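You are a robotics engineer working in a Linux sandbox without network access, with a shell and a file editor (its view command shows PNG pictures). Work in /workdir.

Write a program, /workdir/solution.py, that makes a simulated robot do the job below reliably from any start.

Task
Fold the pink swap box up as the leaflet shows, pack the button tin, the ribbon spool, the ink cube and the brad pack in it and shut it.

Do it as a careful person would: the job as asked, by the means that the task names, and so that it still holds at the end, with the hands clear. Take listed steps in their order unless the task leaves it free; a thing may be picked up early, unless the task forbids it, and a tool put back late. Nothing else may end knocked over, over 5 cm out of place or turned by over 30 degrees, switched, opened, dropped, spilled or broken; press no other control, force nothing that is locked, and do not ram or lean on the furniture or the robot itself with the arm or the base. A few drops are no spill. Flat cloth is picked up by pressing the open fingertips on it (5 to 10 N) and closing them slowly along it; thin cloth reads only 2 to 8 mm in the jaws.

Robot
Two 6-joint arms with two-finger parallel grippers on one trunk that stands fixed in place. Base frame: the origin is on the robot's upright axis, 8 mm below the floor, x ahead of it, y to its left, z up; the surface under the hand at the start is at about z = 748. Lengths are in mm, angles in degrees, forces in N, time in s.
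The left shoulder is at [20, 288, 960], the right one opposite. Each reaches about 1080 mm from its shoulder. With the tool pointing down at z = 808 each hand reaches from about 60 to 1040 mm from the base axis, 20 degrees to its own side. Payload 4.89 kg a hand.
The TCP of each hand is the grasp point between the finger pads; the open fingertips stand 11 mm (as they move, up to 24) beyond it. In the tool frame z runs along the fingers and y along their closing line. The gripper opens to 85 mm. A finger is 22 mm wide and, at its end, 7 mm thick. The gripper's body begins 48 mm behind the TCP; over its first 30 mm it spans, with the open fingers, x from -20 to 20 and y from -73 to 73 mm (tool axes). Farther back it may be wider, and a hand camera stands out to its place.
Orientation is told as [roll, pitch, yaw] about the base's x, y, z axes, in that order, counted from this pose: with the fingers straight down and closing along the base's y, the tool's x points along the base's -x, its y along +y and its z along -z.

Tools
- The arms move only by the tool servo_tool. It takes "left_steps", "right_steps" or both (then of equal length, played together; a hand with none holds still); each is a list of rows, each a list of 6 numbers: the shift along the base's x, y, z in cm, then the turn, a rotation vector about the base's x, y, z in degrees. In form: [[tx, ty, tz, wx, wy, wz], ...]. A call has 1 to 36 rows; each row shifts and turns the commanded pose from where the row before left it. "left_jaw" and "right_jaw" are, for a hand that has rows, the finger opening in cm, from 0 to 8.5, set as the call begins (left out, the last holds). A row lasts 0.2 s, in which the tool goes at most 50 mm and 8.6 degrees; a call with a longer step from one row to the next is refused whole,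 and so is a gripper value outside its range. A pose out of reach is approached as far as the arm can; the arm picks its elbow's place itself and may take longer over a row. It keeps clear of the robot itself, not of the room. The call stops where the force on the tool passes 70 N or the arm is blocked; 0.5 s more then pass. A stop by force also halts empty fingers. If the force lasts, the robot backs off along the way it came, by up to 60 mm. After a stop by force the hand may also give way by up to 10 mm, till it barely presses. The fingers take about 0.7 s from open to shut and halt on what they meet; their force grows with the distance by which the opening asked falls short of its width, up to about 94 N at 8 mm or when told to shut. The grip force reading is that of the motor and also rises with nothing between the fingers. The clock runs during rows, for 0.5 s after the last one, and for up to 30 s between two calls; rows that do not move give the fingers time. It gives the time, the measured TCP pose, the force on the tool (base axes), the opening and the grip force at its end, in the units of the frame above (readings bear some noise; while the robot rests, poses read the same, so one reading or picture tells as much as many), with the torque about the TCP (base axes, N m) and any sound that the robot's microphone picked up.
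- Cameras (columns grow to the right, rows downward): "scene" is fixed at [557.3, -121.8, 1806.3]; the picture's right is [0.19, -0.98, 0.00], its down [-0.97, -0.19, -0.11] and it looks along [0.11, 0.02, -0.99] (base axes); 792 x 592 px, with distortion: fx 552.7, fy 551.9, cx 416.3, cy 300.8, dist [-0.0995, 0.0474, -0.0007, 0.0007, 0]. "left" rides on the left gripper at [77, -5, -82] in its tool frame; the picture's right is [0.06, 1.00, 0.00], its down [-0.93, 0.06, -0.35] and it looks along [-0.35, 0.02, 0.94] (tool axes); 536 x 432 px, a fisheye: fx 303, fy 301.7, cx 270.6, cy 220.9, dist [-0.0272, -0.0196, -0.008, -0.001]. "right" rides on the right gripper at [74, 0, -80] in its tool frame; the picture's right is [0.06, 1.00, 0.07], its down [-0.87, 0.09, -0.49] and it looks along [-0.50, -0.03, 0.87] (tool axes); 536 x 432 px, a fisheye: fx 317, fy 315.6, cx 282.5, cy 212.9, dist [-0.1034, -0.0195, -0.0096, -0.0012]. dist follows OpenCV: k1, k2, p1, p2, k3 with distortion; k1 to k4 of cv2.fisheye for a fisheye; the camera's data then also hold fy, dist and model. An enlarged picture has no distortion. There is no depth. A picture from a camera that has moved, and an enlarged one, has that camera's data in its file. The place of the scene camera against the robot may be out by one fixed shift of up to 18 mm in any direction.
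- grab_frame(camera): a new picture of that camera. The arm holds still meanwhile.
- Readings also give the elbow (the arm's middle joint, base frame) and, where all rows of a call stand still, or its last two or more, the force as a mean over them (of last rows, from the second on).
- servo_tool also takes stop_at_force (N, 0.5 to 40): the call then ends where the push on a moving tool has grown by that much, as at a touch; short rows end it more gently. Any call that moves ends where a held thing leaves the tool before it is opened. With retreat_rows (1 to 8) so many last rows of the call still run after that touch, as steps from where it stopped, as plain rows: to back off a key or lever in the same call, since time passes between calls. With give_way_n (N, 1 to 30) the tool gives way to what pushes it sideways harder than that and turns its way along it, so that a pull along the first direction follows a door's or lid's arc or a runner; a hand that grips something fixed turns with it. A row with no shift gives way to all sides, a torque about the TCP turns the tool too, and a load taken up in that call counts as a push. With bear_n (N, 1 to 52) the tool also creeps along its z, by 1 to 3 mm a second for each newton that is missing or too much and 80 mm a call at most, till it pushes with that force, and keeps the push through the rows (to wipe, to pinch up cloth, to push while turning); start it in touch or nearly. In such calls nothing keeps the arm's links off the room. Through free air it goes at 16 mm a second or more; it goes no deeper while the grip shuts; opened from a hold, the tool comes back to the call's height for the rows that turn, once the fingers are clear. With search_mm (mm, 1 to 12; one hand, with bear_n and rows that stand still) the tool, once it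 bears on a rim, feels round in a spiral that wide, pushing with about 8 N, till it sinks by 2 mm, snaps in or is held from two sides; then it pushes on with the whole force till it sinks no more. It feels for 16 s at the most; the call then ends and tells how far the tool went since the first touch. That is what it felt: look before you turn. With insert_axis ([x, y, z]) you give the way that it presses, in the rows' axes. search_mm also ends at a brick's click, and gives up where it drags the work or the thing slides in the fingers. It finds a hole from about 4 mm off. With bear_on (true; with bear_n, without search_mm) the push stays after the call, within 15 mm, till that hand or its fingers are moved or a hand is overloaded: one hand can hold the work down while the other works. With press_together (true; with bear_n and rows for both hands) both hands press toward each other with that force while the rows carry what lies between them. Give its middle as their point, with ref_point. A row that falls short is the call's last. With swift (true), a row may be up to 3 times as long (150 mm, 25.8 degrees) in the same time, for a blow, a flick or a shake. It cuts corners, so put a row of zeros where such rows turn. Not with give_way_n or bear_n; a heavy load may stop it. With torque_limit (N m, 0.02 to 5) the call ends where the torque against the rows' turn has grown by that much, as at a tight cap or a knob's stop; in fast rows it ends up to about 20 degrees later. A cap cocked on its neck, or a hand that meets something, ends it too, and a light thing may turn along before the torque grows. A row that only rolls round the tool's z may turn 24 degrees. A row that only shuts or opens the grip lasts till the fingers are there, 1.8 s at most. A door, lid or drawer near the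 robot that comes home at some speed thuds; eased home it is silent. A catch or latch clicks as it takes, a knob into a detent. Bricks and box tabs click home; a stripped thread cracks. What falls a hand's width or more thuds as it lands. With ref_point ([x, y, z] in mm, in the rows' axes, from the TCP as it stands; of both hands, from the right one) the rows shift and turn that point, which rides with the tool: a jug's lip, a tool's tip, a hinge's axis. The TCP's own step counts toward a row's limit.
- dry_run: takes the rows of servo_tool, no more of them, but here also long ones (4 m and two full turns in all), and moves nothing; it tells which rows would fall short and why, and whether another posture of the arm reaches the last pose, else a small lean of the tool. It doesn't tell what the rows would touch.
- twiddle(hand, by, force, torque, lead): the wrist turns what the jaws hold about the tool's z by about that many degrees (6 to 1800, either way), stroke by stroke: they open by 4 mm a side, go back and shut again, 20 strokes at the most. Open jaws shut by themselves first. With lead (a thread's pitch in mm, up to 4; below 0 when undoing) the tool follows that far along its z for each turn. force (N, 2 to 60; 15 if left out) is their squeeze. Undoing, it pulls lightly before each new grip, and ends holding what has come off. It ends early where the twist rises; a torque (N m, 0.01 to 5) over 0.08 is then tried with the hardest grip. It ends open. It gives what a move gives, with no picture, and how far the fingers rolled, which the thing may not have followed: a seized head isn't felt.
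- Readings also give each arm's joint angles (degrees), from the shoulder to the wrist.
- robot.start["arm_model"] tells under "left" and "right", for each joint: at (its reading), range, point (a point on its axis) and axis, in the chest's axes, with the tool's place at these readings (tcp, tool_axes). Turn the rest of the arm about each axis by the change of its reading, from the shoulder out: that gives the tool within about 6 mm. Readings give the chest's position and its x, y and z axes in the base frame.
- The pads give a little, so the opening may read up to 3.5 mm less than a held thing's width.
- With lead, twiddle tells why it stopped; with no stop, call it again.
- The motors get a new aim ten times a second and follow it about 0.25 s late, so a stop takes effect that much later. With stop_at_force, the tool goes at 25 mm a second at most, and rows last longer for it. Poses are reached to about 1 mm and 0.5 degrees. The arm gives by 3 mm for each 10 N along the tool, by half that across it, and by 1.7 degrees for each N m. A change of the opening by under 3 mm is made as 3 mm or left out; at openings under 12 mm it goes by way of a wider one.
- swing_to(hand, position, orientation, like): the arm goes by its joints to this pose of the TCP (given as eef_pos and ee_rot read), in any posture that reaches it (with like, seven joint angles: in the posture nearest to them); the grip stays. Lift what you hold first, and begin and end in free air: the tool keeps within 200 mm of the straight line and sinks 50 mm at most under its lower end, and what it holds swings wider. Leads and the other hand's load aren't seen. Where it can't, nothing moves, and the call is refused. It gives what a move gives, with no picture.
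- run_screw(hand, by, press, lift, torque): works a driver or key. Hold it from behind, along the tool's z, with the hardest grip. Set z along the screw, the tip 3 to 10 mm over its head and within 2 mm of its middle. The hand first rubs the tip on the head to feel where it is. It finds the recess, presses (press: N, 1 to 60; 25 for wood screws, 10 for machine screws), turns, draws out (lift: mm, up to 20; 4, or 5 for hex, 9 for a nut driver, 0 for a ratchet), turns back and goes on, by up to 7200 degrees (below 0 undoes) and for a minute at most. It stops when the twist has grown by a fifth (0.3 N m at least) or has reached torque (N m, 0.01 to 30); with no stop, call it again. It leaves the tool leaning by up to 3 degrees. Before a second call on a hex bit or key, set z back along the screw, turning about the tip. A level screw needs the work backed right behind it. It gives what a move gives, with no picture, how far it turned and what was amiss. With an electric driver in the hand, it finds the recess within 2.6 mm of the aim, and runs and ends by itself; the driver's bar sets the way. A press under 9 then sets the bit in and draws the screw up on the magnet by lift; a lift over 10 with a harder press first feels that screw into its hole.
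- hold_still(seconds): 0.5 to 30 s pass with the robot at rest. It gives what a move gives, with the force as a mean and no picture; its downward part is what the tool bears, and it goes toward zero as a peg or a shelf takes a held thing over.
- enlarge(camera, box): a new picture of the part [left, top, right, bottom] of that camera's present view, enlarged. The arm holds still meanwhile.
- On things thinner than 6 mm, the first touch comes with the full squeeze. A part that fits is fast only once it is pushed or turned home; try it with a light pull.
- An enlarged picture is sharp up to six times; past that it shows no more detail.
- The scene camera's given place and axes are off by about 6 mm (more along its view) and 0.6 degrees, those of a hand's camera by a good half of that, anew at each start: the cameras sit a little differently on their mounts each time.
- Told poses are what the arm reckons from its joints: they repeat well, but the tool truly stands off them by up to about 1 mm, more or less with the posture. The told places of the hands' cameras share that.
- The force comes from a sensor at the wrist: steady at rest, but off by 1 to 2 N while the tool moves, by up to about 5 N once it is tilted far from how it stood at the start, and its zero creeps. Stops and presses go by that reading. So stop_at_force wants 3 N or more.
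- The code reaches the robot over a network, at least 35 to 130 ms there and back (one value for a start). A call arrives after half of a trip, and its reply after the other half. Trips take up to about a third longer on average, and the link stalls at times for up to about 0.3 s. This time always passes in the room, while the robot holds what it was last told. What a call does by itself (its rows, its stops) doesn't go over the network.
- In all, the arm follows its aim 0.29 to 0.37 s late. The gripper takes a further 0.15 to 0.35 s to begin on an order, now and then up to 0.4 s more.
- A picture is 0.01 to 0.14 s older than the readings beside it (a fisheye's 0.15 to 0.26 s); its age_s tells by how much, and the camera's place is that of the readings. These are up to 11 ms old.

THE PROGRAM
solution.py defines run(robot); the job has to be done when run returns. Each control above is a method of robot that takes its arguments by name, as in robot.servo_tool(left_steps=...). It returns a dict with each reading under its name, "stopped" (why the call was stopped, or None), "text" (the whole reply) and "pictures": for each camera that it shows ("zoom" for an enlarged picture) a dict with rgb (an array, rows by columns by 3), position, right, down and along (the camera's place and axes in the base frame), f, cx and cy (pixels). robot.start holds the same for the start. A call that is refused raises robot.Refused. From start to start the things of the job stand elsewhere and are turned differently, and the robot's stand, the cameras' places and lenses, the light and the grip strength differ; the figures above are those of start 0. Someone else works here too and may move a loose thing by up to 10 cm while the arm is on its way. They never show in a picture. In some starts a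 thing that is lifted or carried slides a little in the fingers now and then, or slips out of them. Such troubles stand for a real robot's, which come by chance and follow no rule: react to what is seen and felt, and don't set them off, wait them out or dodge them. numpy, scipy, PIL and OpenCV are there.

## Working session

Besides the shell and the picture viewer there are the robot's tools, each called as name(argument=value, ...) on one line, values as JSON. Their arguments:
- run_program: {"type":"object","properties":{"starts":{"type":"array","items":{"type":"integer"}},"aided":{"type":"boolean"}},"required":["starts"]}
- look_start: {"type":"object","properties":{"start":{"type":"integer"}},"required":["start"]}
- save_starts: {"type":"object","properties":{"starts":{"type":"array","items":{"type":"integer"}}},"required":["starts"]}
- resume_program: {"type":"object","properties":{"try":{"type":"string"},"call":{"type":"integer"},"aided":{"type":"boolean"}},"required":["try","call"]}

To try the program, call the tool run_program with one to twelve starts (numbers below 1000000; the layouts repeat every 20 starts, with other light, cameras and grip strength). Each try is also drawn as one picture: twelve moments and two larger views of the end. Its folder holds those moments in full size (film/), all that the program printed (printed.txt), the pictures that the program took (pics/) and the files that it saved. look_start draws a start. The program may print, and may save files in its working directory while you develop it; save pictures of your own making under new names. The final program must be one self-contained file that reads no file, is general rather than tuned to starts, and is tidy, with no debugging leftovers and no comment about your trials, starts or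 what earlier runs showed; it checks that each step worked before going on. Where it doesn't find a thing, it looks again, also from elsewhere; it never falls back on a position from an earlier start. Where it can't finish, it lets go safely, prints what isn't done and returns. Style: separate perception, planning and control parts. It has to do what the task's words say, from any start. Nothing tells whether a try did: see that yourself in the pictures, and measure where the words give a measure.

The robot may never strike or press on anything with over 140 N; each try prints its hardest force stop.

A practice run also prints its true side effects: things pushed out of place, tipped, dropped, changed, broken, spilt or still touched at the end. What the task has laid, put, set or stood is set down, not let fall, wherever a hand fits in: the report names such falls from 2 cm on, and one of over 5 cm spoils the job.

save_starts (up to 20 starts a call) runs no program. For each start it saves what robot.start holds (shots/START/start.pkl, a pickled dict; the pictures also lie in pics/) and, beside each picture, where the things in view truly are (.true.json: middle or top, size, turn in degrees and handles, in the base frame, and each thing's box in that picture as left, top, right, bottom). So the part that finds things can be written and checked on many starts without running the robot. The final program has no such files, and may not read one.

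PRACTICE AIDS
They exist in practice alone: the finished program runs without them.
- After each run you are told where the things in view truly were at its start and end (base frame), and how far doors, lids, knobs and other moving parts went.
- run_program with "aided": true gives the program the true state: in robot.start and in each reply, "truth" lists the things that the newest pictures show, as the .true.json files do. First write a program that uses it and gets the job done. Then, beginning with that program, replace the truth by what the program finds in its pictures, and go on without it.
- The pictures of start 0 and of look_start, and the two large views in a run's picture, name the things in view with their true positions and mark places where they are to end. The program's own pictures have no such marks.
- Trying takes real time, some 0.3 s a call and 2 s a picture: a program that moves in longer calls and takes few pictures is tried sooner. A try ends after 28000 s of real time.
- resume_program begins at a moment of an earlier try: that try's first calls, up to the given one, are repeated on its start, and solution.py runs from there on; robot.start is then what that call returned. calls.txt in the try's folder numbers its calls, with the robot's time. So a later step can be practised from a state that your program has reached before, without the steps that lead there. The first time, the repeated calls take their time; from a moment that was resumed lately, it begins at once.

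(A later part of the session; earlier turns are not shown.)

```bash
cd /workdir && cat src/60_job.py
```

```text
# ======================================================================================
# The job
# ======================================================================================

WORK_AREA = 650.0, 0.0, 745.0
TRIES = 5
PIN = 32.0
CLEAR = 280.0
ANY_FOLD = range(0, 126, 2)
SIDEWAYS = -45, 0, 45, 135, 180, 225
FRONT_AT_REST = {"front wall": 50.0, "wall top": 38.0}
LID_SCAN = {"back wall": range(0, 94, 3), "lid": range(-2, 100, 3)}


class Bench:
    """What is known of the things on the table, kept up to date by looking."""

    def __init__(self, rig, planner):
        self.rig, self.planner, self.eyes = rig, planner, Eyes(rig)
        self.box, self.settled = Box(*WORK_AREA, 0.0), set()
        self.leaflet, self.items = None, {}

    @property
    def table(self):
        return self.box.place[2]

    def go(self, goals):
        self.rig.travel(goals, dict.fromkeys(goals, OPEN))

    def park(self, aside=210.0):
        self.go({hand: self.planner.park(hand, self.table, aside) for hand in HANDS})

    def find_blank(self):
        views = list(self.eyes.first.values())
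        for aside in (210.0, 480.0, None):
            box = search_box(self.box, [view for view in views if view.camera == "scene"], 450, range(0, 360, 4))
            self.eyes.learn_pink(box, views)
            box = BoxFit(box, views, height=10, mounts=self.eyes.mounts).run((20, 14, 8, 5, 3))
            if agreement(box, views) > SURE:
                self.box = box
                return
            if aside:
                self.eyes.mounts.update({camera: np.zeros(6) for camera in self.eyes.mounts})
                self.park(aside)
                views = [self.eyes.grab(camera) for camera in self.eyes.mounts]
        raise Trouble("the flat box is not to be seen")

    def calibrate(self):
        """Learn how the cameras sit, from views of the blank with one hand turned both ways."""
        hand, views = self.planner.nearest(self.box.place), []
        for _ in range(3):
            views = self.look()
            for yaw in (-85, 85):
                self.go({hand: self.planner.overhead(hand, self.box.place, yaw),
                         OTHER[hand]: self.planner.home(OTHER[hand], self.box.place, 330)})
                views.append(self.eyes.grab(hand))
            self.eyes.learn_pink(self.box, views)
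            before = dict(self.eyes.mounts)
            box = BoxFit(self.box, views, height=0.3, mounts=before).run((14, 8, 5, 3, 3))
            if min(agreement(box, [view]) for view in views) > SURE:
                self.box = box
                return
            self.eyes.mounts.update(before)
        raise Trouble("the cameras do not agree on where the box is")

    def look(self, *scans, hands=HANDS, back=190.0):
        """Measure the box anew, from farther off if the first pictures do not show it."""
        extremes = [{name: angles[end] for ranges in scans for name, angles in ranges.items()} for end in (0, -1)]
        points = np.vstack([self.box.folded(folds).points()[::5] for folds in ({}, *extremes)])
        for farther, margin in ((0, 45.0), (90, 150.0), (200, 200.0)):
            self.go({hand: self.planner.home(hand, self.box.place, back + farther, 295 + farther / 3)
                     for hand in hands})
            around = (points[:, None] + circle(margin)).reshape(-1, 3)
            views = [self.eyes.grab(camera, around) for camera in ("scene", *hands)]
            found = track_box(self.box, views, scans, self.settled)
            if found:
                self.box = found
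                return views
        raise Trouble("the box is not to be seen")

    def glance(self, hands):
        """A last look from where the hands are; gives the small correction that it calls for."""
        views, before = [self.eyes.grab(hand) for hand in hands], self.box.pose
        bent = [name for name, fold in self.box.folds.items() if abs(fold) > 10 and name not in self.settled]
        found = BoxFit(self.box, views, bent).run((5, 3))
        if agreement(found, views) < 0.4 or np.abs(found.place - self.box.place).max() > 5:
            raise Blocked("the box is no longer where it was")
        self.box.place = found.place
        return found.pose @ inverse(before)

    def spot(self, name, view, centre, half):
        """Look for a supply about a place, and note where it is."""
        level = CARD if self.in_box(centre) else BOARD
        item = find_item(view, name, np.array([*centre[:2], self.table + level]), half)
        if item:
            self.items[name] = item
        return item

    def in_box(self, place):
        return bool(on_panel("base", carry(inverse(self.box.pose), place[:3])))

    def packed(self, name):
        return np.linalg.norm(self.items[name].place - slot(self.box, name)[:3, 3]) < 15

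    def survey(self, *lost):
        """Find the leaflet and the supplies whose place isn't known, from various sides if need be."""
        self.items = {name: item for name, item in self.items.items() if name not in lost}
        for aside in (210.0, 480.0, 340.0):
            self.park(aside)
            scene = self.eyes.grab("scene")
            if self.leaflet is None:
                self.leaflet = find_leaflet(scene, self.box)
            for view in itertools.chain([scene], map(self.eyes.grab, HANDS)):
                for name in reversed(SUPPLIES):
                    near = [item.place for item in self.items.values()]
                    if name not in self.items and not (near and self.spot(name, view, np.mean(near, axis=0), 190)):
                        self.spot(name, view, self.box.place, 600)
                if self.leaflet is not None and len(self.items) == len(SUPPLIES):
                    return scene
        raise Trouble("the leaflet or one of the supplies is not to be seen")


class Job:
    def __init__(self, robot):
        self.rig = Rig(robot)
        self.planner = Planner(self.rig.arms)
        self.bench = Bench(self.rig, self.planner)
        self.sides, self.unsure = SIDES, []

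    @property
    def box(self):
        return self.bench.box

    def expect(self, folds):
        self.bench.box = self.box.folded(folds)

    def steps(self):
        """Each step with its name; a step is given its count of earlier tries and tells if it is done."""
        yield "find the box", self.get_ready
        yield "raise one side", functools.partial(self.raise_side, 0)
        yield "raise the other side", functools.partial(self.raise_side, 1)
        for ear in EARS:
            yield f"fold in the {ear}", functools.partial(self.fold_ear, ear)
        for side in SIDES:
            yield f"square the {side}", functools.partial(self.square_side, side)
        yield "raise the front wall", self.raise_front
        yield "lock the front wall over the ears", self.lock_front
        yield "raise the back wall", self.raise_back
        yield "fold the lid's wings and flap", self.shape_lid
        for name in SUPPLIES:
            yield f"pack the {name}", functools.partial(self.pack, name)
        yield "shut the box", self.shut

    def attempt(self, step):
        reason = "it did not come out right"
        for tries in range(TRIES):
            try:
                if step(tries):
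                    return
            except Blocked as hitch:
                reason = str(hitch)
                self.rig.withdraw(self.bench.table + CLEAR)
                self.bench.look(*self.unsure)
        raise Trouble(reason)

    # ---- moves that several steps share

    def tap(self, spot, force):
        """Press a fingertip on a spot given in the box's axes; tells how high it is felt to lie."""
        hand, spot = self.planner.nearest(self.box.place), carry(self.box.pose, spot)
        pose = self.planner.overhead(hand, spot, 0, fingertip(0))
        self.rig.travel({hand: above(pose, HOVER), OTHER[hand]: self.planner.home(OTHER[hand], spot, 330)},
                        {hand: 0.0})
        self.rig.press(hand, pose, force)
        height = self.rig.pose(hand)[2, 3] - fingertip(0)
        self.rig.move({hand: [above(pose, 5), above(pose, HOVER)]})
        return height

    def make_room(self, edge, *choices):
        """Slide the box, if need be, to where a panel's edge lies free and some routes are in reach."""
        move = self.planner.roomier(self.box, [edge], choices)
        routes = either_way(slide_routes(self.box, move))
        if not (move.any() and routes):
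            return
        homes = {hand: self.planner.home(hand, self.box.place, 330) for hand in HANDS}
        score, hand, route, _ = max((self.planner.beside(self.box, routes, hand, homes[OTHER[hand]])
                                     for hand in HANDS), key=lambda stage: stage.score)
        if score > 0:
            self.bench.go({**homes, hand: route["near"].poses[0]})
            self.rig.follow(hand, corrected(route, self.bench.glance(HANDS)))
            self.bench.box = self.box.moved(*move[:2])
            self.bench.look()

    def take_places(self, routes, holds, keep_off, force=PIN, sequel=None):
        """One hand pins the box down while the other comes to the start of the best route."""
        stage = self.planner.pair(self.box, either_way(routes), holds, keep_off, sequel=sequel)
        if stage.score < -12:
            raise Blocked("the arms have no room for it")
        worker, holder, first = stage.worker, OTHER[stage.worker], next(iter(stage.route.values()))
        self.rig.travel({worker: first.poses[0], holder: hover(stage.hold)},
                        {worker: first.gap, holder: 0.0})
        correction = self.bench.glance(HANDS)
        stage = stage._replace(route=corrected(stage.route, correction), hold=correction @ stage.hold)
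        self.rig.press(holder, stage.hold, force)
        return stage

    def release(self, stage):
        self.rig.move({OTHER[stage.worker]: [above(stage.hold, 8), hover(stage.hold)]})

    def swept(self, *passing):
        return np.vstack([self.box.folded(folds).raised_points() for folds in ({}, *passing)])

    def work(self, routes, *passing):
        """Run one of the routes on the pinned box, whose panels pass through the given folds."""
        stage = self.take_places(routes, base_holds(self.box), self.swept(*passing))
        self.rig.follow(stage.worker, stage.route)
        self.release(stage)
        return stage.worker

    def check(self, folds):
        self.expect(folds)
        self.bench.look(*self.unsure)
        return self.box.folds

    # ---- the steps

    def get_ready(self, tries):
        self.bench.find_blank()
        scene = self.bench.survey()
        self.bench.look()
        self.box.place[2] = self.tap(CARD * Z, 16.0) - CARD
        self.bench.calibrate()
        board = find_board(scene, self.box, self.bench.items.values())
        self.planner.furnish(self.box, self.bench.leaflet, board)
        self.sides = sorted(SIDES, key=self.handiness, reverse=True)
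        return True

    def handiness(self, side):
        """How easily a side can be raised with the box where it is."""
        routes = list(side_routes(self.box, side, 167, 0.0))
        stage = self.planner.pair(self.box, either_way(routes), base_holds(self.box), self.swept({side: 160}))
        return min(stage.score, 20) - np.linalg.norm(self.planner.roomier(self.box, [side], [routes])) / 15

    def raise_side(self, index, tries):
        side = self.sides[index]
        self.unsure = [{side: ANY_FOLD}] + [{name: range(-60, 40, 2)} for name in family([side])[1:]]
        again = self.box.folds[side] > 60
        self.make_room(side, side_routes(self.box, side, 167, 0.0))
        self.work(side_routes(self.box, side, 167 + 3 * again, 6.0 + 4 * again), {side: 90}, {side: 160})
        return self.check({side: 93.0})[side] > 88

    def fold_ear(self, ear, tries):
        """A back ear has to end quite square, or it would overhang the back wall's crease and wedge it."""
        self.unsure = [{ear: ANY_FOLD}]
        bend, least = (161, 88) if "back" in ear else (154, 82)
        bend += 5 * (self.box.folds[ear] > 60)
        self.work(ear_routes(self.box, ear, bend), *({ear: fold} for fold in (90, 120, bend)))
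        return self.check({ear: 89.0, PANELS[ear].parent: 85.0})[ear] >= least

    def square_side(self, side, tries):
        self.unsure = []
        if self.box.folds[side] < 89:
            self.work(side_routes(self.box, side, 99, 3.0))
            self.check({side: 90.0})
        return self.box.folds[side] > 86.5

    def raise_front(self, tries):
        self.unsure = [{"front wall": range(0, 96, 4), "wall top": range(0, 96, 4)}]
        self.make_room("inner wall", front_raise_routes(self.box), front_lock_routes(self.box.folded(FRONT_AT_REST)))
        self.work(front_raise_routes(self.box), {"front wall": 90}, {"front wall": 90, "wall top": 80})
        return self.check(FRONT_AT_REST)["front wall"] > 35

    def lock_front(self, tries):
        self.unsure = [dict(zip(FRONT, (range(38, 96, 4), range(30, 96, 12), range(0, 100, 8))))]
        keep_off = self.swept(*(dict(zip(FRONT, (90, 90, fold))) for fold in (0, 45)))
        stage = self.take_places(front_lock_routes(self.box), base_holds(self.box, SIDEWAYS), keep_off, 22.0, tab_press)
        worker, helper = stage.worker, OTHER[stage.worker]
        self.rig.follow(worker, stage.route, "near", "roll", "turn")
        try:
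            self.seat_tabs(stage)
        finally:
            self.rig.move({helper: [above(self.rig.aims[helper], 8), hover(self.rig.aims[helper])]})
            self.rig.follow(worker, stage.route, "open", "leave")
        locked = dict.fromkeys(FRONT, 90.0)
        if self.check(locked)["front wall"] < 84 or ("click" not in self.rig.heard and tries < 2):
            return False
        self.expect({**locked, **dict.fromkeys(SIDES + EARS[::2], 90.0)})
        self.bench.settled.update(TRAY)
        return True

    def seat_tabs(self, stage):
        """One hand squeezes the doubled wall flat, and eases its grip once the other bears on the top."""
        worker, helper, press = stage.worker, OTHER[stage.worker], tab_press(self.box, stage.hold)
        self.rig.relax(helper, 5.0)
        for _ in range(3):
            self.rig.follow(worker, stage.route, "clasp", "rock")
            if self.rig.gap(worker) < 4 * CARD:
                break
        else:
            raise Blocked("the tabs wedge on the base")
        self.rig.move({helper: [above(stage.hold, 75), above(press, 20)]})
        for force in (30.0, 37.0, 44.0):
            self.rig.follow(worker, stage.route, "squeeze")
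            self.rig.press(helper, press, force)
            self.rig.follow(worker, stage.route, "ease")
            self.rig.move({helper: [above(press, 10)]})
            if "click" in self.rig.heard:
                return

    def raise_back(self, tries):
        self.unsure = [{"back wall": range(0, 64, 2), "lid": range(-4, 50, 2)}]
        self.make_room("flap", back_routes(self.box))
        self.work(back_routes(self.box), {"back wall": 85, "lid": 15})
        self.check(LID_AT_REST)
        return self.box.reach("flap")[1] > 90

    def spin(self, hand, rate):
        pose, move = self.rig.aims[hand], self.planner.roomier(self.box, radius=170.0)
        yaw = self.planner.spin(self.box, hand, pose, move, rate)
        self.rig.follow(hand, {"spin": spin_leg(self.box, pose, yaw, move)})
        self.bench.box = self.box.moved(*move[:2], yaw)

    def shape_lid(self, tries):
        """One hand holds the lid upright and turns the box so that the other can get at each wing."""
        self.unsure = [LID_SCAN] + [{name: ANY_FOLD} for name in (*WINGS, "flap")]
        if self.box.folds["flap"] < 40:
            hand = self.work(lid_routes(self.box), UPRIGHT)
            if self.rig.gap(hand) < 1.0:
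                raise Blocked("the fingers missed the lid")
            self.bench.box = lid_raised(self.box, 90)
            self.look_past(hand)
            for wing in WINGS:
                self.fold_wing(hand, wing)
            self.fold_flap(hand)
        return self.check({**LID_AT_REST, "flap": 66.0})["flap"] >= 40

    def look_past(self, hand, *scans):
        """Look with the free hand; the lid stands upright in the other, which tells how the back wall leans."""
        about = {name: round(self.box.folds[name]) for name in UPRIGHT}
        nearby = {name: range(fold - 21, fold + 22, 3) for name, fold in about.items()}
        self.bench.look(nearby, *scans, hands=[OTHER[hand]], back=330)
        out = carry(inverse(self.box.hinge("back wall")), self.rig.pose(hand)[:3, 3])[0]
        lean = np.degrees(np.arcsin(np.clip(out / PANELS["back wall"].length, 0, 0.95)))
        self.expect({"back wall": 90 - lean, "lid": lean, "flap": 0.0})

    def fold_wing(self, hand, wing):
        worker = OTHER[hand]

        def stage(box, pose):
            return self.planner.beside(box, either_way(wing_routes(box, wing)), worker, pose)

        def rate(box, pose):
            best = stage(box, pose)
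            yield best.score
            yield self.planner.passage(box, worker, best.route["near"].poses[0], pose)

        for _ in range(2):
            if self.box.folds[wing] > 76:
                break
            self.spin(hand, rate)
            route = stage(self.box, self.rig.aims[hand]).route
            self.rig.travel({worker: route["near"].poses[0]}, {worker: 0.0})
            self.rig.follow(worker, route)
            self.expect({wing: 91.0})
            self.look_past(hand, {wing: ANY_FOLD})
        if self.box.folds[wing] < 66:
            raise Blocked(f"the {wing} does not stay folded")
        self.bench.settled.add(wing)

    def fold_flap(self, hand):
        def stage(box, pose):
            return self.planner.pair(box, [flap_bend_route(box, pose)], base_holds(box), box.raised_points(), [hand])

        def rate(box, pose):
            rest = lid_raised(box, 40).folded({"flap": 66.0})
            yield self.planner.card_room(rest)
            best = stage(box, pose)
            yield best.score
            yield self.planner.passage(box, OTHER[hand], hover(best.hold), pose)
            yield self.planner.pair(rest, either_way(shut_routes(rest)), wall_holds(rest), np.zeros((0, 3))).score

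        self.spin(hand, rate)
        self.look_past(hand)
        best = stage(self.box, self.rig.aims[hand])
        self.rig.travel({OTHER[hand]: hover(best.hold)}, {OTHER[hand]: 0.0})
        self.rig.press(OTHER[hand], best.hold, PIN)
        self.rig.follow(hand, best.route)
        self.release(best)

    def pack(self, name, tries):
        self.unsure = []
        self.planner.admit_to_board()
        if tries:
            self.bench.survey(name)
            if self.bench.packed(name):
                return True
        hand, route = self.hover_over(name)
        start, take = route["take"].poses
        self.rig.move({hand: [start] * 2}, {hand: route["take"].gap})
        if self.rig.lower(hand, take, 6.0):
            raise Blocked(f"the fingers met something on their way down to the {name}")
        self.rig.grip(hand, SUPPLIES[name].width)
        try:
            self.rig.move({hand: route["carry"].poses})
            self.bench.glance(HANDS)
        except Blocked:
            self.rig.retrace(hand, route["carry"].poses)
            self.rig.set_down(hand, take)
            raise
        self.rig.set_down(hand, *route["put"].poses)
        self.rig.follow(hand, route, "leave")
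        self.bench.spot(name, self.bench.eyes.grab(hand), slot(self.box, name)[:3, 3], 40)
        return self.bench.packed(name)

    def hover_over(self, name):
        """Bring a hand over a supply and look again, till it is seen to lie still."""
        for _ in range(4):
            item = self.bench.items[name]
            others = [other for other in self.bench.items.values() if other is not item]
            score, hand, route, _ = self.planner.fetch(self.box, item, others)
            if score < -25:
                raise Blocked(f"no hand can get at the {name}")
            self.bench.go({hand: route["near"].poses[0],
                           OTHER[hand]: self.planner.park(OTHER[hand], self.bench.table, 480)})
            self.rig.move({hand: route["near"].poses[1:] * 2})
            seen = self.bench.spot(name, self.bench.eyes.grab(hand), item.place, 140)
            if seen is None:
                raise Blocked(f"the {name} is no longer where it was")
            period = 90 if SUPPLIES[name].width == SUPPLIES[name].length else 180
            twist = (seen.yaw - item.yaw + period / 2) % period - period / 2
            if np.linalg.norm(seen.place - item.place) < 10 and abs(twist) < 12:
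                correction = shift(*seen.place) @ turn(Z, twist) @ shift(*-item.place)
                route["carry"].poses[0] = correction @ route["carry"].poses[0]
                return hand, {**route, **corrected({"take": route["take"]}, correction)}
        raise Blocked(f"the {name} does not lie still")

    def shut(self, tries):
        self.unsure = [LID_SCAN]
        self.bench.settled.add("flap")
        self.bench.look()
        if self.box.folds["back wall"] + self.box.folds["lid"] < 150:
            self.tuck_lid_in()
        else:
            self.tap((0, -52, 53), 20.0)
        self.rig.wait(3.0)
        self.expect({"back wall": 88.0, "lid": 94.0})
        views = self.bench.look(LID_SCAN)
        folds = self.box.folds
        if folds["back wall"] > 75 and folds["lid"] > 65:
            folds["back wall"] = 88.0
            folds["lid"] = lid_fold(self.box, views)
        return folds["back wall"] + folds["lid"] > 178

    def tuck_lid_in(self):
        stage = self.take_places(shut_routes(self.box), wall_holds(self.box), np.zeros((0, 3)), 14.0)
        lid, tuck = stage.route, tuck_route(self.box, stage.hold)
        worker, helper = stage.worker, OTHER[stage.worker]
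        self.rig.follow(worker, lid, "near", "right", "swing")
        self.rig.follow(helper, tuck, "near", "bend")
        self.rig.play({worker: lid["enter"].poses, helper: tuck["enter"].poses})
        self.rig.follow(helper, tuck, "away")
        self.rig.follow(worker, lid, "down")
        if self.rig.force(worker)[2] > 15:
            raise Blocked("the lid does not go in")
        self.rig.follow(helper, tuck, "press")
        self.rig.follow(worker, lid, "leave")
        self.rig.follow(helper, tuck, "leave")


def run(robot):
    job = Job(robot)
    steps_left = list(job.steps())
    try:
        while steps_left:
            job.attempt(steps_left[0][1])
            steps_left.pop(0)
        print("The box is folded, packed and shut.")
    except (Trouble, Blocked, robot.Refused) as trouble:
        job.rig.withdraw(job.bench.table + CLEAR)
        print(f"Stopped: {trouble}. Not done: " + "; ".join(name for name, _ in steps_left) + ".")
```

```bash
cd /workdir && cat src/40_plan.py src/50_rig.py src/55_eyes.py
```

```text
# ======================================================================================
# Planning: which hand does what, and in which posture
# ======================================================================================

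Stage = namedtuple("Stage", "score worker route hold")
AMPLE = 40.0
HOVER = 100.0


def flipped(route):
    return {name: leg._replace(poses=[pose @ turn(Z, 180) for pose in leg.poses])
            for name, leg in route.items()}


def corrected(route, correction):
    return {name: leg._replace(poses=[correction @ pose for pose in leg.poses])
            for name, leg in route.items()}


def either_way(routes):
    return [variant for route in routes for variant in (route, flipped(route))]


def hover(hold):
    return behind(above(hold, 15), HOVER)


def poses_of(route):
    return np.array([pose for leg in route.values() for pose in leg.poses])


def apart(centres, radii, others, other_radii):
    """For each set of balls (sets x balls x 3), its distance from the other balls."""
    gaps = np.full(len(centres), np.inf)
    for radius in np.unique(other_radii):
        tree = cKDTree(others[..., other_radii == radius, :].reshape(-1, 3))
        near = tree.query(centres, distance_upper_bound=radius + radii.max() + 2 * AMPLE)[0]
        gaps = np.minimum(gaps, (near - radii - radius).reshape(len(centres), -1).min(axis=1))
    return gaps


def comfort(*margins):
    """One score from several margins: mainly the worst, which is below 0 if the plan fails."""
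    margins = np.array(np.broadcast_arrays(*margins), float)
    return np.minimum(margins.min(axis=0), AMPLE) + 0.05 * (np.minimum(margins, 2 * AMPLE) - 2 * AMPLE).mean(axis=0)


def stagger(arms, tracks):
    """The clearance between two moving arms, and by how many rows the right should lag for it."""
    (left, radii), (right, _) = (arms[hand].balls(tracks[hand], 60.0) for hand in HANDS)
    gaps = np.array([apart(right, radii, balls, radii) for balls in left])
    rows = np.arange(-len(right), len(left) + len(right))

    def clearance(lag):
        passing = gaps[np.clip(rows, 0, len(left) - 1), np.clip(rows - lag, 0, len(right) - 1)]
        return min(passing.min(), 30) - abs(lag) / 10

    return max((clearance(lag), lag) for lag in range(-len(right), len(left) + 1))


class Planner:
    def __init__(self, arms):
        self.arms = arms
        self.leaflet = self.obstacles = self.outlines = self.ground = None

    def furnish(self, box, leaflet, board):
        """Take note of the leaflet, which leans back from its foot, and of the loaded board.

        The table is known to reach at least round all that lies on it.
        """
        foot, rim = (np.pad(along_outline(outline, 12.0), ((0, 0), (0, 1)), constant_values=box.place[2])
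                     for outline in (leaflet, board))
        slope = Z + 0.45 * unit(foot.mean(axis=0) * (1, 1, 0))
        self.leaflet = np.vstack([foot + height * slope for height in range(0, 300, 12)])
        self.obstacles = cKDTree(np.vstack([self.leaflet, rim + 15 * Z]))
        self.outlines = [(leaflet, 35.0), (board, 0.0)]
        self.ground = hull(np.vstack([leaflet, board, box.points()[:, :2]]))

    def admit_to_board(self):
        self.obstacles = cKDTree(self.leaflet)

    def park(self, hand, table, aside=210.0):
        """A pose near the trunk, out of the scene camera's way."""
        return shift(400, aside * self.arms[hand].mirror[1], table + 310) @ tilt(15, 180) @ DOWN

    def home(self, hand, place, back=190.0, height=295.0):
        """A pose above everything on the table from which the hand's camera looks at a place."""
        arm = self.arms[hand]
        way = arm.shoulder[:2] - place[:2]
        stand = shift(max(back, np.linalg.norm(way) - 780), -50 * arm.mirror[1], height)
        poses = (shift(*place[:3]) @ turn(Z, atan2(way[1], way[0]) - aside * arm.mirror[1]) @ stand
                 for aside in range(0, 181, 5))
        pose = next(pose for pose in poses if np.linalg.norm(pose[:2, 3] - arm.shoulder[:2]) > 330)
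        return pose @ tilt(15) @ turn(Z, 180) @ DOWN

    def nearest(self, place):
        return min(HANDS, key=lambda hand: np.linalg.norm(self.arms[hand].shoulder - place[:3]))

    def overhead(self, hand, place, yaw, height=230.0):
        """An upright pose over a place; at yaw 0 the camera is on the shoulder's side."""
        way = place[:2] - self.arms[hand].shoulder[:2]
        return shift(*place[:3]) @ shift(z=height) @ turn(Z, atan2(way[1], way[0]) + yaw) @ DOWN

    def room(self, centres, radii, table):
        """How far each set of balls keeps from the obstacles and, but for the fingers, the table."""
        things = self.obstacles.query(centres, distance_upper_bound=200)[0] - radii
        height = (centres[..., 2] - radii - table)[..., 6:]
        return np.minimum(2 * things.reshape(len(centres), -1).min(axis=1),
                          4 * height.reshape(len(centres), -1).min(axis=1))

    def judge(self, hand, route, table):
        """A route's margins to the arm's limits and to the room, and the balls that it sweeps."""
        arm, poses = self.arms[hand], poses_of(route)
        parts = [arm.balls(leg.poses, leg.gap) for leg in route.values()]
        centres, radii = np.vstack([centres for centres, _ in parts]), parts[0][1]
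        return 2 * arm.ease(poses), self.room(centres[None], radii, table)[0], centres, radii

    def pair(self, box, routes, holds, keep_off, workers=HANDS, sequel=None):
        """The best way for one hand to run one of the routes while the other takes one of the holds.

        sequel(box, hold) gives a pose that the holding hand must be able to take next.
        """
        best = Stage(-np.inf, None, None, None)
        later = [[sequel(box, hold) for hold in holds]] if sequel else []
        paths = np.stack([hover(holds), (hover(holds) + holds) / 2, holds, *later], axis=1)
        card = cKDTree(keep_off)
        for worker in workers:
            arm = self.arms[OTHER[worker]]
            centres, radii = arm.balls(paths, 0.0)
            ease, room = 2 * arm.ease(paths), self.room(centres, radii, box.place[2])
            free = 3 * (card.query(centres[:, :3, :13], distance_upper_bound=90)[0] - radii[:13]).min(axis=(1, 2))
            usable = np.argsort(-comfort(ease, room, free))[:400]
            for route in routes:
                reach, space, swept, sizes = self.judge(worker, route, box.place[2])
                if min(reach, space) < best.score:
                    continue
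                gaps = apart(centres[usable, 2:], radii, swept, sizes)
                gaps = np.minimum(gaps, apart(centres[usable, :2], radii, swept[[0, 1, -1]], sizes))
                scores = comfort(reach, space, ease[usable], room[usable], free[usable], gaps)
                scores -= 20 * (1 + holds[usable, 2, 2])
                if scores.max() > best.score + 2:
                    stage = Stage(scores.max(), worker, route, holds[usable[scores.argmax()]])
                    stage = stage._replace(score=min(stage.score, 10 + self.crossing(box, stage)))
                    best = max(best, stage, key=lambda option: option.score)
        return best

    def crossing(self, box, stage):
        """The clearance between the arms on their ways from their lookouts to a stage and back."""
        clearances = []
        for pose in poses_of(stage.route)[[0, -1]]:
            goals = {stage.worker: pose, OTHER[stage.worker]: hover(stage.hold)}
            tracks = {hand: [self.home(hand, box.place)] for hand in HANDS}
            for hand, track in tracks.items():
                track += self.arms[hand].glide(track[0], goals[hand], 7)
            clearances.append(stagger(self.arms, tracks)[0])
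        return min(clearances)

    def beside(self, box, routes, worker, other):
        """The best of the routes for one hand while the other stands at a given pose."""
        centres, radii = self.arms[OTHER[worker]].balls([other], 0.0)
        stages = []
        for route in routes:
            reach, space, swept, sizes = self.judge(worker, route, box.place[2])
            score = comfort(reach, space, apart(centres, radii, swept, sizes)[0])
            stages.append(Stage(score, worker, route, None))
        return max(stages, key=lambda stage: stage.score)

    def passage(self, box, hand, goal, other):
        """The margin of a hand's way in to a goal, past the box and the other hand."""
        arm = self.arms[hand]
        centres, radii = arm.balls(arm.glide(self.home(hand, box.place, 330), goal, 12), 30.0)
        card = (cKDTree(box.points()).query(centres)[0] - radii).min()
        return 15 + 2 * min(card, apart(*self.arms[OTHER[hand]].balls([other], 0.0), centres, radii)[0])

    def spin(self, box, hand, pose, move, rate):
        """The turn of the held box that suits the next work best; rate(box, pose) yields its margins."""
        best = -np.inf, 0
        for yaw in sorted(range(-300, 301, 15), key=abs):
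            leg, cost = spin_leg(box, pose, yaw, move), abs(yaw) / 40
            reach, score, _, _ = self.judge(hand, {"spin": leg}, box.place[2])
            if reach <= 0 or AMPLE - cost <= best[0]:
                continue
            for margin in rate(box.moved(*move[:2], yaw), leg.poses[-1]):
                score = min(score, margin)
                if score - cost <= best[0]:
                    break
            best = max(best, (score - cost, yaw))
        return best[1]

    def card_room(self, box):
        """The margin by which the open box keeps off the leaflet and from over the supplies."""
        points = box.raised_points()
        return min(2 * (self.obstacles.query(points)[0].min() - 8), outside(self.outlines[-1][0], points).min() - 25)

    def roomier(self, box, edges=(), choices=(), radius=125.0):
        """The shift of the box that leaves room round it and at some panels' edges.

        It also brings one route out of each of the choices within a hand's reach.
        """
        moves = level_grid(np.zeros(3), 210, 15).reshape(-1, 3)
        moves = moves[(outside(self.ground, box.place[:3] + moves) < -60) | ~moves.any(axis=1)]
        zones = np.vstack([carry(box.hinge(name), circle(1.0) * (25, 50, 0) + (PANELS[name].length + 8) * X)
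                           for name in edges] + [carry(box.pose, circle(radius))])
        card, places = box.points()[::2], box.place[:3] + moves
        margins = [(-outside(self.ground, places) - 45) / 2]
        for outline, keep in self.outlines:
            margins.append(2 * (outside(outline, zones + moves[:, None]).min(axis=1) - keep))
            now = min(outside(outline, card).min(), 12.0)
            passing = [outside(outline, card + part * moves[:, None]).min(axis=1) for part in (0.2, 0.4, 0.7, 1.0)]
            margins.append(AMPLE + 10 * np.minimum(np.min(passing, axis=0) - now + 1, 0))
        strain = 0.0
        for arm in self.arms.values():
            far = np.linalg.norm((places - arm.shoulder)[:, :2], axis=1)
            near = np.linalg.norm((zones + moves[:, None] - arm.shoulder)[..., :2], axis=-1).min(axis=1)
            strain += np.maximum(far - 780, 0) + np.maximum(390 - near, 0)
        shifts = np.array([shift(*move) for move in moves])[:, None]
        for routes in choices:
            margins.append(np.max([1.5 * arm.ease(shifts @ poses_of(route))
                                   for route in either_way(routes) for arm in self.arms.values()], axis=0))
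        return moves[np.argmax(comfort(*margins) - strain / 3 - np.linalg.norm(moves, axis=1) / 8 - 4 * moves.any(axis=1))]

    def fetch(self, box, item, others):
        """The best way to carry a supply into the box, low over whatever lies between."""
        things = np.vstack([box.raised_points()] + [item_points(other) for other in others])
        near, plan = cKDTree(things), cKDTree(things[:, :2])
        width, best = SUPPLIES[item.name].width, Stage(-np.inf, None, None, None)
        fingers = [(x, side * (width / 2 + y), 12) for x in (-8, 0, 8) for y in (10, 15) for side in (-1, 1)]
        for (take, put), hand in itertools.product(grips(box, item), HANDS):
            cost = 150 * (1 + take[2, 2]) + 6 * (hand != self.nearest(item.place))
            if AMPLE - cost <= best.score or self.arms[hand].ease([[take], [put]]).min() < 0:
                continue
            way = [take] + self.arms[hand].glide(take, put, int(np.linalg.norm((put - take)[:3, 3]) / 25) + 3)
            under = plan.query_ball_point([pose[:2, 3] for pose in way], 80.0)
            way = [above(pose, (things[k, 2] - item.place[2]).max(initial=10) + 10 + take[2, 3] - pose[2, 3])
                   for pose, k in zip(way, under)]
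            high = shift(*(50 * unit(self.arms[hand].shoulder - take[:3, 3]) + 80 * Z))
            route = {"near": Leg([high @ behind(take, HOVER), behind(take, HOVER)], OPEN),
                     "take": Leg([behind(take, 30), take], width + 18),
                     "carry": Leg(way, width),
                     "put": Leg([put], width),
                     "leave": Leg([behind(put, HOVER), high @ behind(put, HOVER)], OPEN)}
            reach, space, swept, sizes = self.judge(hand, route, box.place[2])
            body = 3 * (near.query(swept[:, 6:], distance_upper_bound=120)[0] - sizes[6:]).min()
            gap = 4 * (near.query(carry(take, fingers))[0].min() - 5)
            parked = self.arms[OTHER[hand]].balls([self.park(OTHER[hand], box.place[2], 480)], OPEN)
            score = comfort(reach, space, body, gap, apart(*parked, swept, sizes)[0]) - cost - np.linalg.norm(difference(take, put)[1]) / 40
            if score > best.score:
                best = Stage(score, hand, route, None)
        return best


# ======================================================================================
# Control: the robot
# ======================================================================================

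class Rig:
    """Moves the hands through poses and keeps the newest readings."""

    ROWS = 36
    GIVE = 0.4

    def __init__(self, robot):
        self.robot, self.now, self.heard = robot, robot.start, ""
        self.arms = {hand: Arm(hand, robot.start) for hand in HANDS}
        self.aims = {hand: self.pose(hand) for hand in HANDS}

    def pose(self, hand):
        pose = shift(*self.now[hand + "_eef_pos"])
        pose[:3, :3] = Rotation.from_euler("xyz", self.now[hand + "_ee_rot"], degrees=True).as_matrix()
        return pose @ DOWN

    def force(self, hand):
        return np.array(self.now[hand + "_ft_force"], float)

    def gap(self, hand):
        return float(self.now[hand + "_opening"])

    def balls(self):
        parts = [self.arms[hand].balls(self.pose(hand), self.gap(hand)) for hand in HANDS]
        return np.vstack([centres for centres, _ in parts]), np.hstack([radii for _, radii in parts])

    def note(self, reply):
        self.now = reply
        self.heard += "".join(line for line in reply["text"].splitlines() if "heard" in line)

    def wait(self, seconds):
        self.note(self.robot.hold_still(seconds=seconds))

    def play(self, tracks, jaws=None, **options):
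        """Run one row for each pose."""
        jaws = {hand + "_jaw": gap / 10 for hand, gap in (jaws or {}).items()}
        count = max(map(len, tracks.values()))
        tracks = {hand: track + track[-1:] * (count - len(track)) for hand, track in tracks.items()}
        done = 0
        while done < count:
            part = {hand: [self.aims[hand]] + track[done:done + self.ROWS]
                    for hand, track in tracks.items()}
            rows = {hand + "_steps": [[*(move / 10).tolist(), *spin.tolist()]
                                      for move, spin in map(difference, poses, poses[1:])]
                    for hand, poses in part.items()}
            self.note(self.robot.servo_tool(**rows, **jaws, **options))
            stopped, short = self.now["stopped"], "out of reach" in self.now["text"]
            if stopped or short:
                return self.recover(stopped, {hand: track[done:] for hand, track in tracks.items()})
            self.aims.update({hand: poses[-1] for hand, poses in part.items()})
            done += self.ROWS

    def recover(self, stopped, tracks):
        """A call also ends when a panel slips off the fingers; then the rest of it is still run."""
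        rest = {hand: [self.aims[hand]] for hand in HANDS}
        for hand in HANDS:
            load = self.force(hand) * (np.linalg.norm(self.force(hand)) > 8)
            self.aims[hand] = shift(*(-self.GIVE * load)) @ self.pose(hand)
        if "left the tool" not in self.now["text"]:
            raise Blocked(stopped or "a pose was out of reach")
        row = re.search(r"stopped in row (\d+)", self.now["text"])
        for hand, track in tracks.items():
            rest[hand] = track[min(int(row[1]) if row else self.ROWS, len(track)) - 1:]
        self.move(rest)

    def move(self, paths, jaws=None, stride=45.0, swing=8.0, **options):
        """Lead each hand through its poses, by at most stride mm and swing degrees a row."""
        tracks = {}
        for hand, path in paths.items():
            tracks[hand] = []
            for start, end in zip([self.aims[hand], *path], path):
                move, spin = difference(start, end)
                count = int(max(np.linalg.norm(move) / stride, np.linalg.norm(spin) / swing)) + 1
                for k in np.arange(1, count + 1) / count:
                    pose = turn(spin, k) @ start
                    pose[:3, 3] = start[:3, 3] + k * move
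                    tracks[hand].append(pose)
        self.play(tracks, jaws, **options)

    def travel(self, goals, jaws=None, swift=True):
        """Go through free air, then take the measured poses as the commanded ones."""
        stride, swing = (70.0, 16.0) if swift else (40.0, 7.0)
        tracks = {}
        for hand, goal in goals.items():
            way = [self.aims[hand]] + self.arms[hand].glide(self.aims[hand], goal, 12)
            longest = np.linalg.norm(list(map(difference, way, way[1:])), axis=-1).max(axis=0)
            count = int(12 * (longest / (stride, swing)).max()) + 1
            tracks[hand] = self.arms[hand].glide(self.aims[hand], goal, count) + [goal]
        if len(tracks) == 2:
            _, lag = stagger(self.arms, {hand: [self.aims[hand]] + tracks[hand] for hand in HANDS})
            tracks = {hand: [self.aims[hand]] * delay + tracks[hand] for hand, delay in zip(HANDS, (-lag, lag))}
        self.play(tracks, jaws, **({"swift": True} if swift else {}))
        for hand in goals:
            self.aims[hand] = self.pose(hand)

    def jaws(self, hand, gap, rows=2):
        self.play({hand: [self.aims[hand]] * rows}, {hand: gap})

    def feel(self, hand, way, unloaded, push):
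        """Inch along a way till the hand pushes about as hard as wanted; gives the shift made."""
        start = self.aims[hand]
        for _ in range(2):
            missing = push - (unloaded - self.force(hand)) @ way
            if abs(missing) > 1.5:
                self.move({hand: [shift(*(way * np.clip(0.6 * missing, -2, 2))) @ self.aims[hand]] * 2})
        if (unloaded - self.force(hand)) @ way < 1.0:
            self.move({hand: [start]})
        return (self.aims[hand] - start)[:3, 3]

    def follow(self, hand, route, *names):
        """Run the named legs of a route, or all of them."""
        offset = np.zeros(3)
        for leg in (route[name] for name in names or route):
            start, unloaded = self.aims[hand], self.force(hand)
            poses = [shift(*offset) @ pose for pose in leg.poses]
            guard = {"stop_at_force": leg.limit} if leg.limit else {}
            self.move({hand: poses}, {hand: leg.gap}, leg.stride, leg.swing, **guard)
            if leg.push:
                offset += self.feel(hand, unit((poses[-1] - start)[:3, 3]), unloaded, leg.push)
            if leg.dwell:
                self.wait(leg.dwell)

    def press(self, hand, pose, force):
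        """Come down on something and bear on it by the arm's own springiness."""
        unloaded, depth = self.force(hand), self.GIVE * force
        self.move({hand: [above(pose, height) for height in (8, 3, -2, -depth / 2, -depth, -depth)]}, {hand: 0.0})
        for _ in range(2):
            missing = force - (self.force(hand) - unloaded)[2]
            if missing > 0.2 * force:
                depth += 1.2 * self.GIVE * min(missing, force / 2)
                self.move({hand: [above(pose, -depth)] * 2})
        if not 0.4 * force < (self.force(hand) - unloaded)[2] < force + 25:
            raise Blocked("the holding hand did not meet the card where it was seen")

    def relax(self, hand, force):
        """Bear on only lightly."""
        depth = self.pose(hand)[2, 3] - self.aims[hand][2, 3]
        self.move({hand: [above(self.aims[hand], depth - self.GIVE * force)]})

    def lower(self, hand, pose, force):
        """Go slowly toward a pose; tells whether a touch ended the move."""
        try:
            self.play({hand: [pose]}, stop_at_force=force)
        except Blocked:
            return True
        return False

    def holding(self, hand):
        return self.now[hand + "_grasp_force"] > 8.0

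    def grip(self, hand, width):
        """Narrow the jaws step by step, so that they squeeze no harder than they need to."""
        for gap in np.arange(width + 1.5, width - 9, -3.1):
            self.jaws(hand, gap, 3)
            if self.holding(hand):
                return
        raise Blocked("the fingers closed on nothing")

    def retrace(self, hand, way):
        """Go back along the part of a way that the hand has come."""
        reached = np.linalg.norm((np.array(way) - self.aims[hand])[:, :3, 3], axis=1).argmin()
        self.move({hand: way[reached::-1]})

    def set_down(self, hand, pose):
        """Lower what the hand holds till it stands, let go and draw the fingers off it."""
        if not self.holding(hand):
            raise Blocked("the thing slipped out of the fingers")
        self.move({hand: [above(pose, 14)]}, stride=20.0)
        self.lower(hand, above(pose, -5), 4.0)
        self.jaws(hand, self.gap(hand) + 8, 3)
        self.move({hand: [behind(pose, 20), behind(pose, 65)]})

    def withdraw(self, height):
        """Let go of any card, back both hands off and lift them to a height."""
        paths = {}
        for hand in HANDS:
            if self.aims[hand][2, 3] < height:
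                self.jaws(hand, min(self.gap(hand) + 14, OPEN))
                clear = behind(self.aims[hand], 90)
                paths[hand] = [clear, above(clear, max(height - clear[2, 3], 0))]
        if paths:
            with contextlib.suppress(Blocked):
                self.move(paths, stride=25.0)


class Eyes:
    """Takes pictures, and keeps what has been learnt of each camera's mount and colour cast."""

    def __init__(self, rig):
        self.rig, pictures = rig, rig.now["pictures"]
        self.mounts = {camera: np.zeros(6) for camera in pictures}
        self.pinks = {camera: np.array([0.3, 0.05], np.float32) for camera in pictures}
        self.first = {camera: self.view(camera, picture) for camera, picture in pictures.items()}
        self.first_poses = {hand: rig.pose(hand) for hand in HANDS}

    def view(self, camera, picture):
        view = View(camera, picture, self.rig.balls(), self.mounts)
        view.tell_pink(self.pinks[camera])
        return view

    def grab(self, camera, points=None):
        """A new picture, enlarged round the points if any are given and they are in sight."""
        if points is not None:
            first = self.first[camera]
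            if camera in HANDS:
                points = carry(self.first_poses[camera] @ inverse(self.rig.pose(camera)), points)
            pixels = np.clip(first.project(points), 0, first.clear.shape[::-1]).astype(int)
            if np.ptp(pixels, axis=0).min() > 60:
                box = [*pixels.min(axis=0).tolist(), *pixels.max(axis=0).tolist()]
                return self.view(camera, self.rig.robot.enlarge(camera=camera, box=box)["pictures"]["zoom"])
        return self.view(camera, self.rig.robot.grab_frame(camera=camera)["pictures"][camera])

    def learn_pink(self, box, views):
        points = box.points()
        for camera in self.pinks:
            own = [view for view in views if view.camera == camera]
            samples = np.vstack([view.sample(view.chroma, points)[view.shows(points)] for view in own])
            if len(samples) > 50:
                self.pinks[camera] = np.median(samples, axis=0)
            for view in own:
                view.tell_pink(self.pinks[camera])
```

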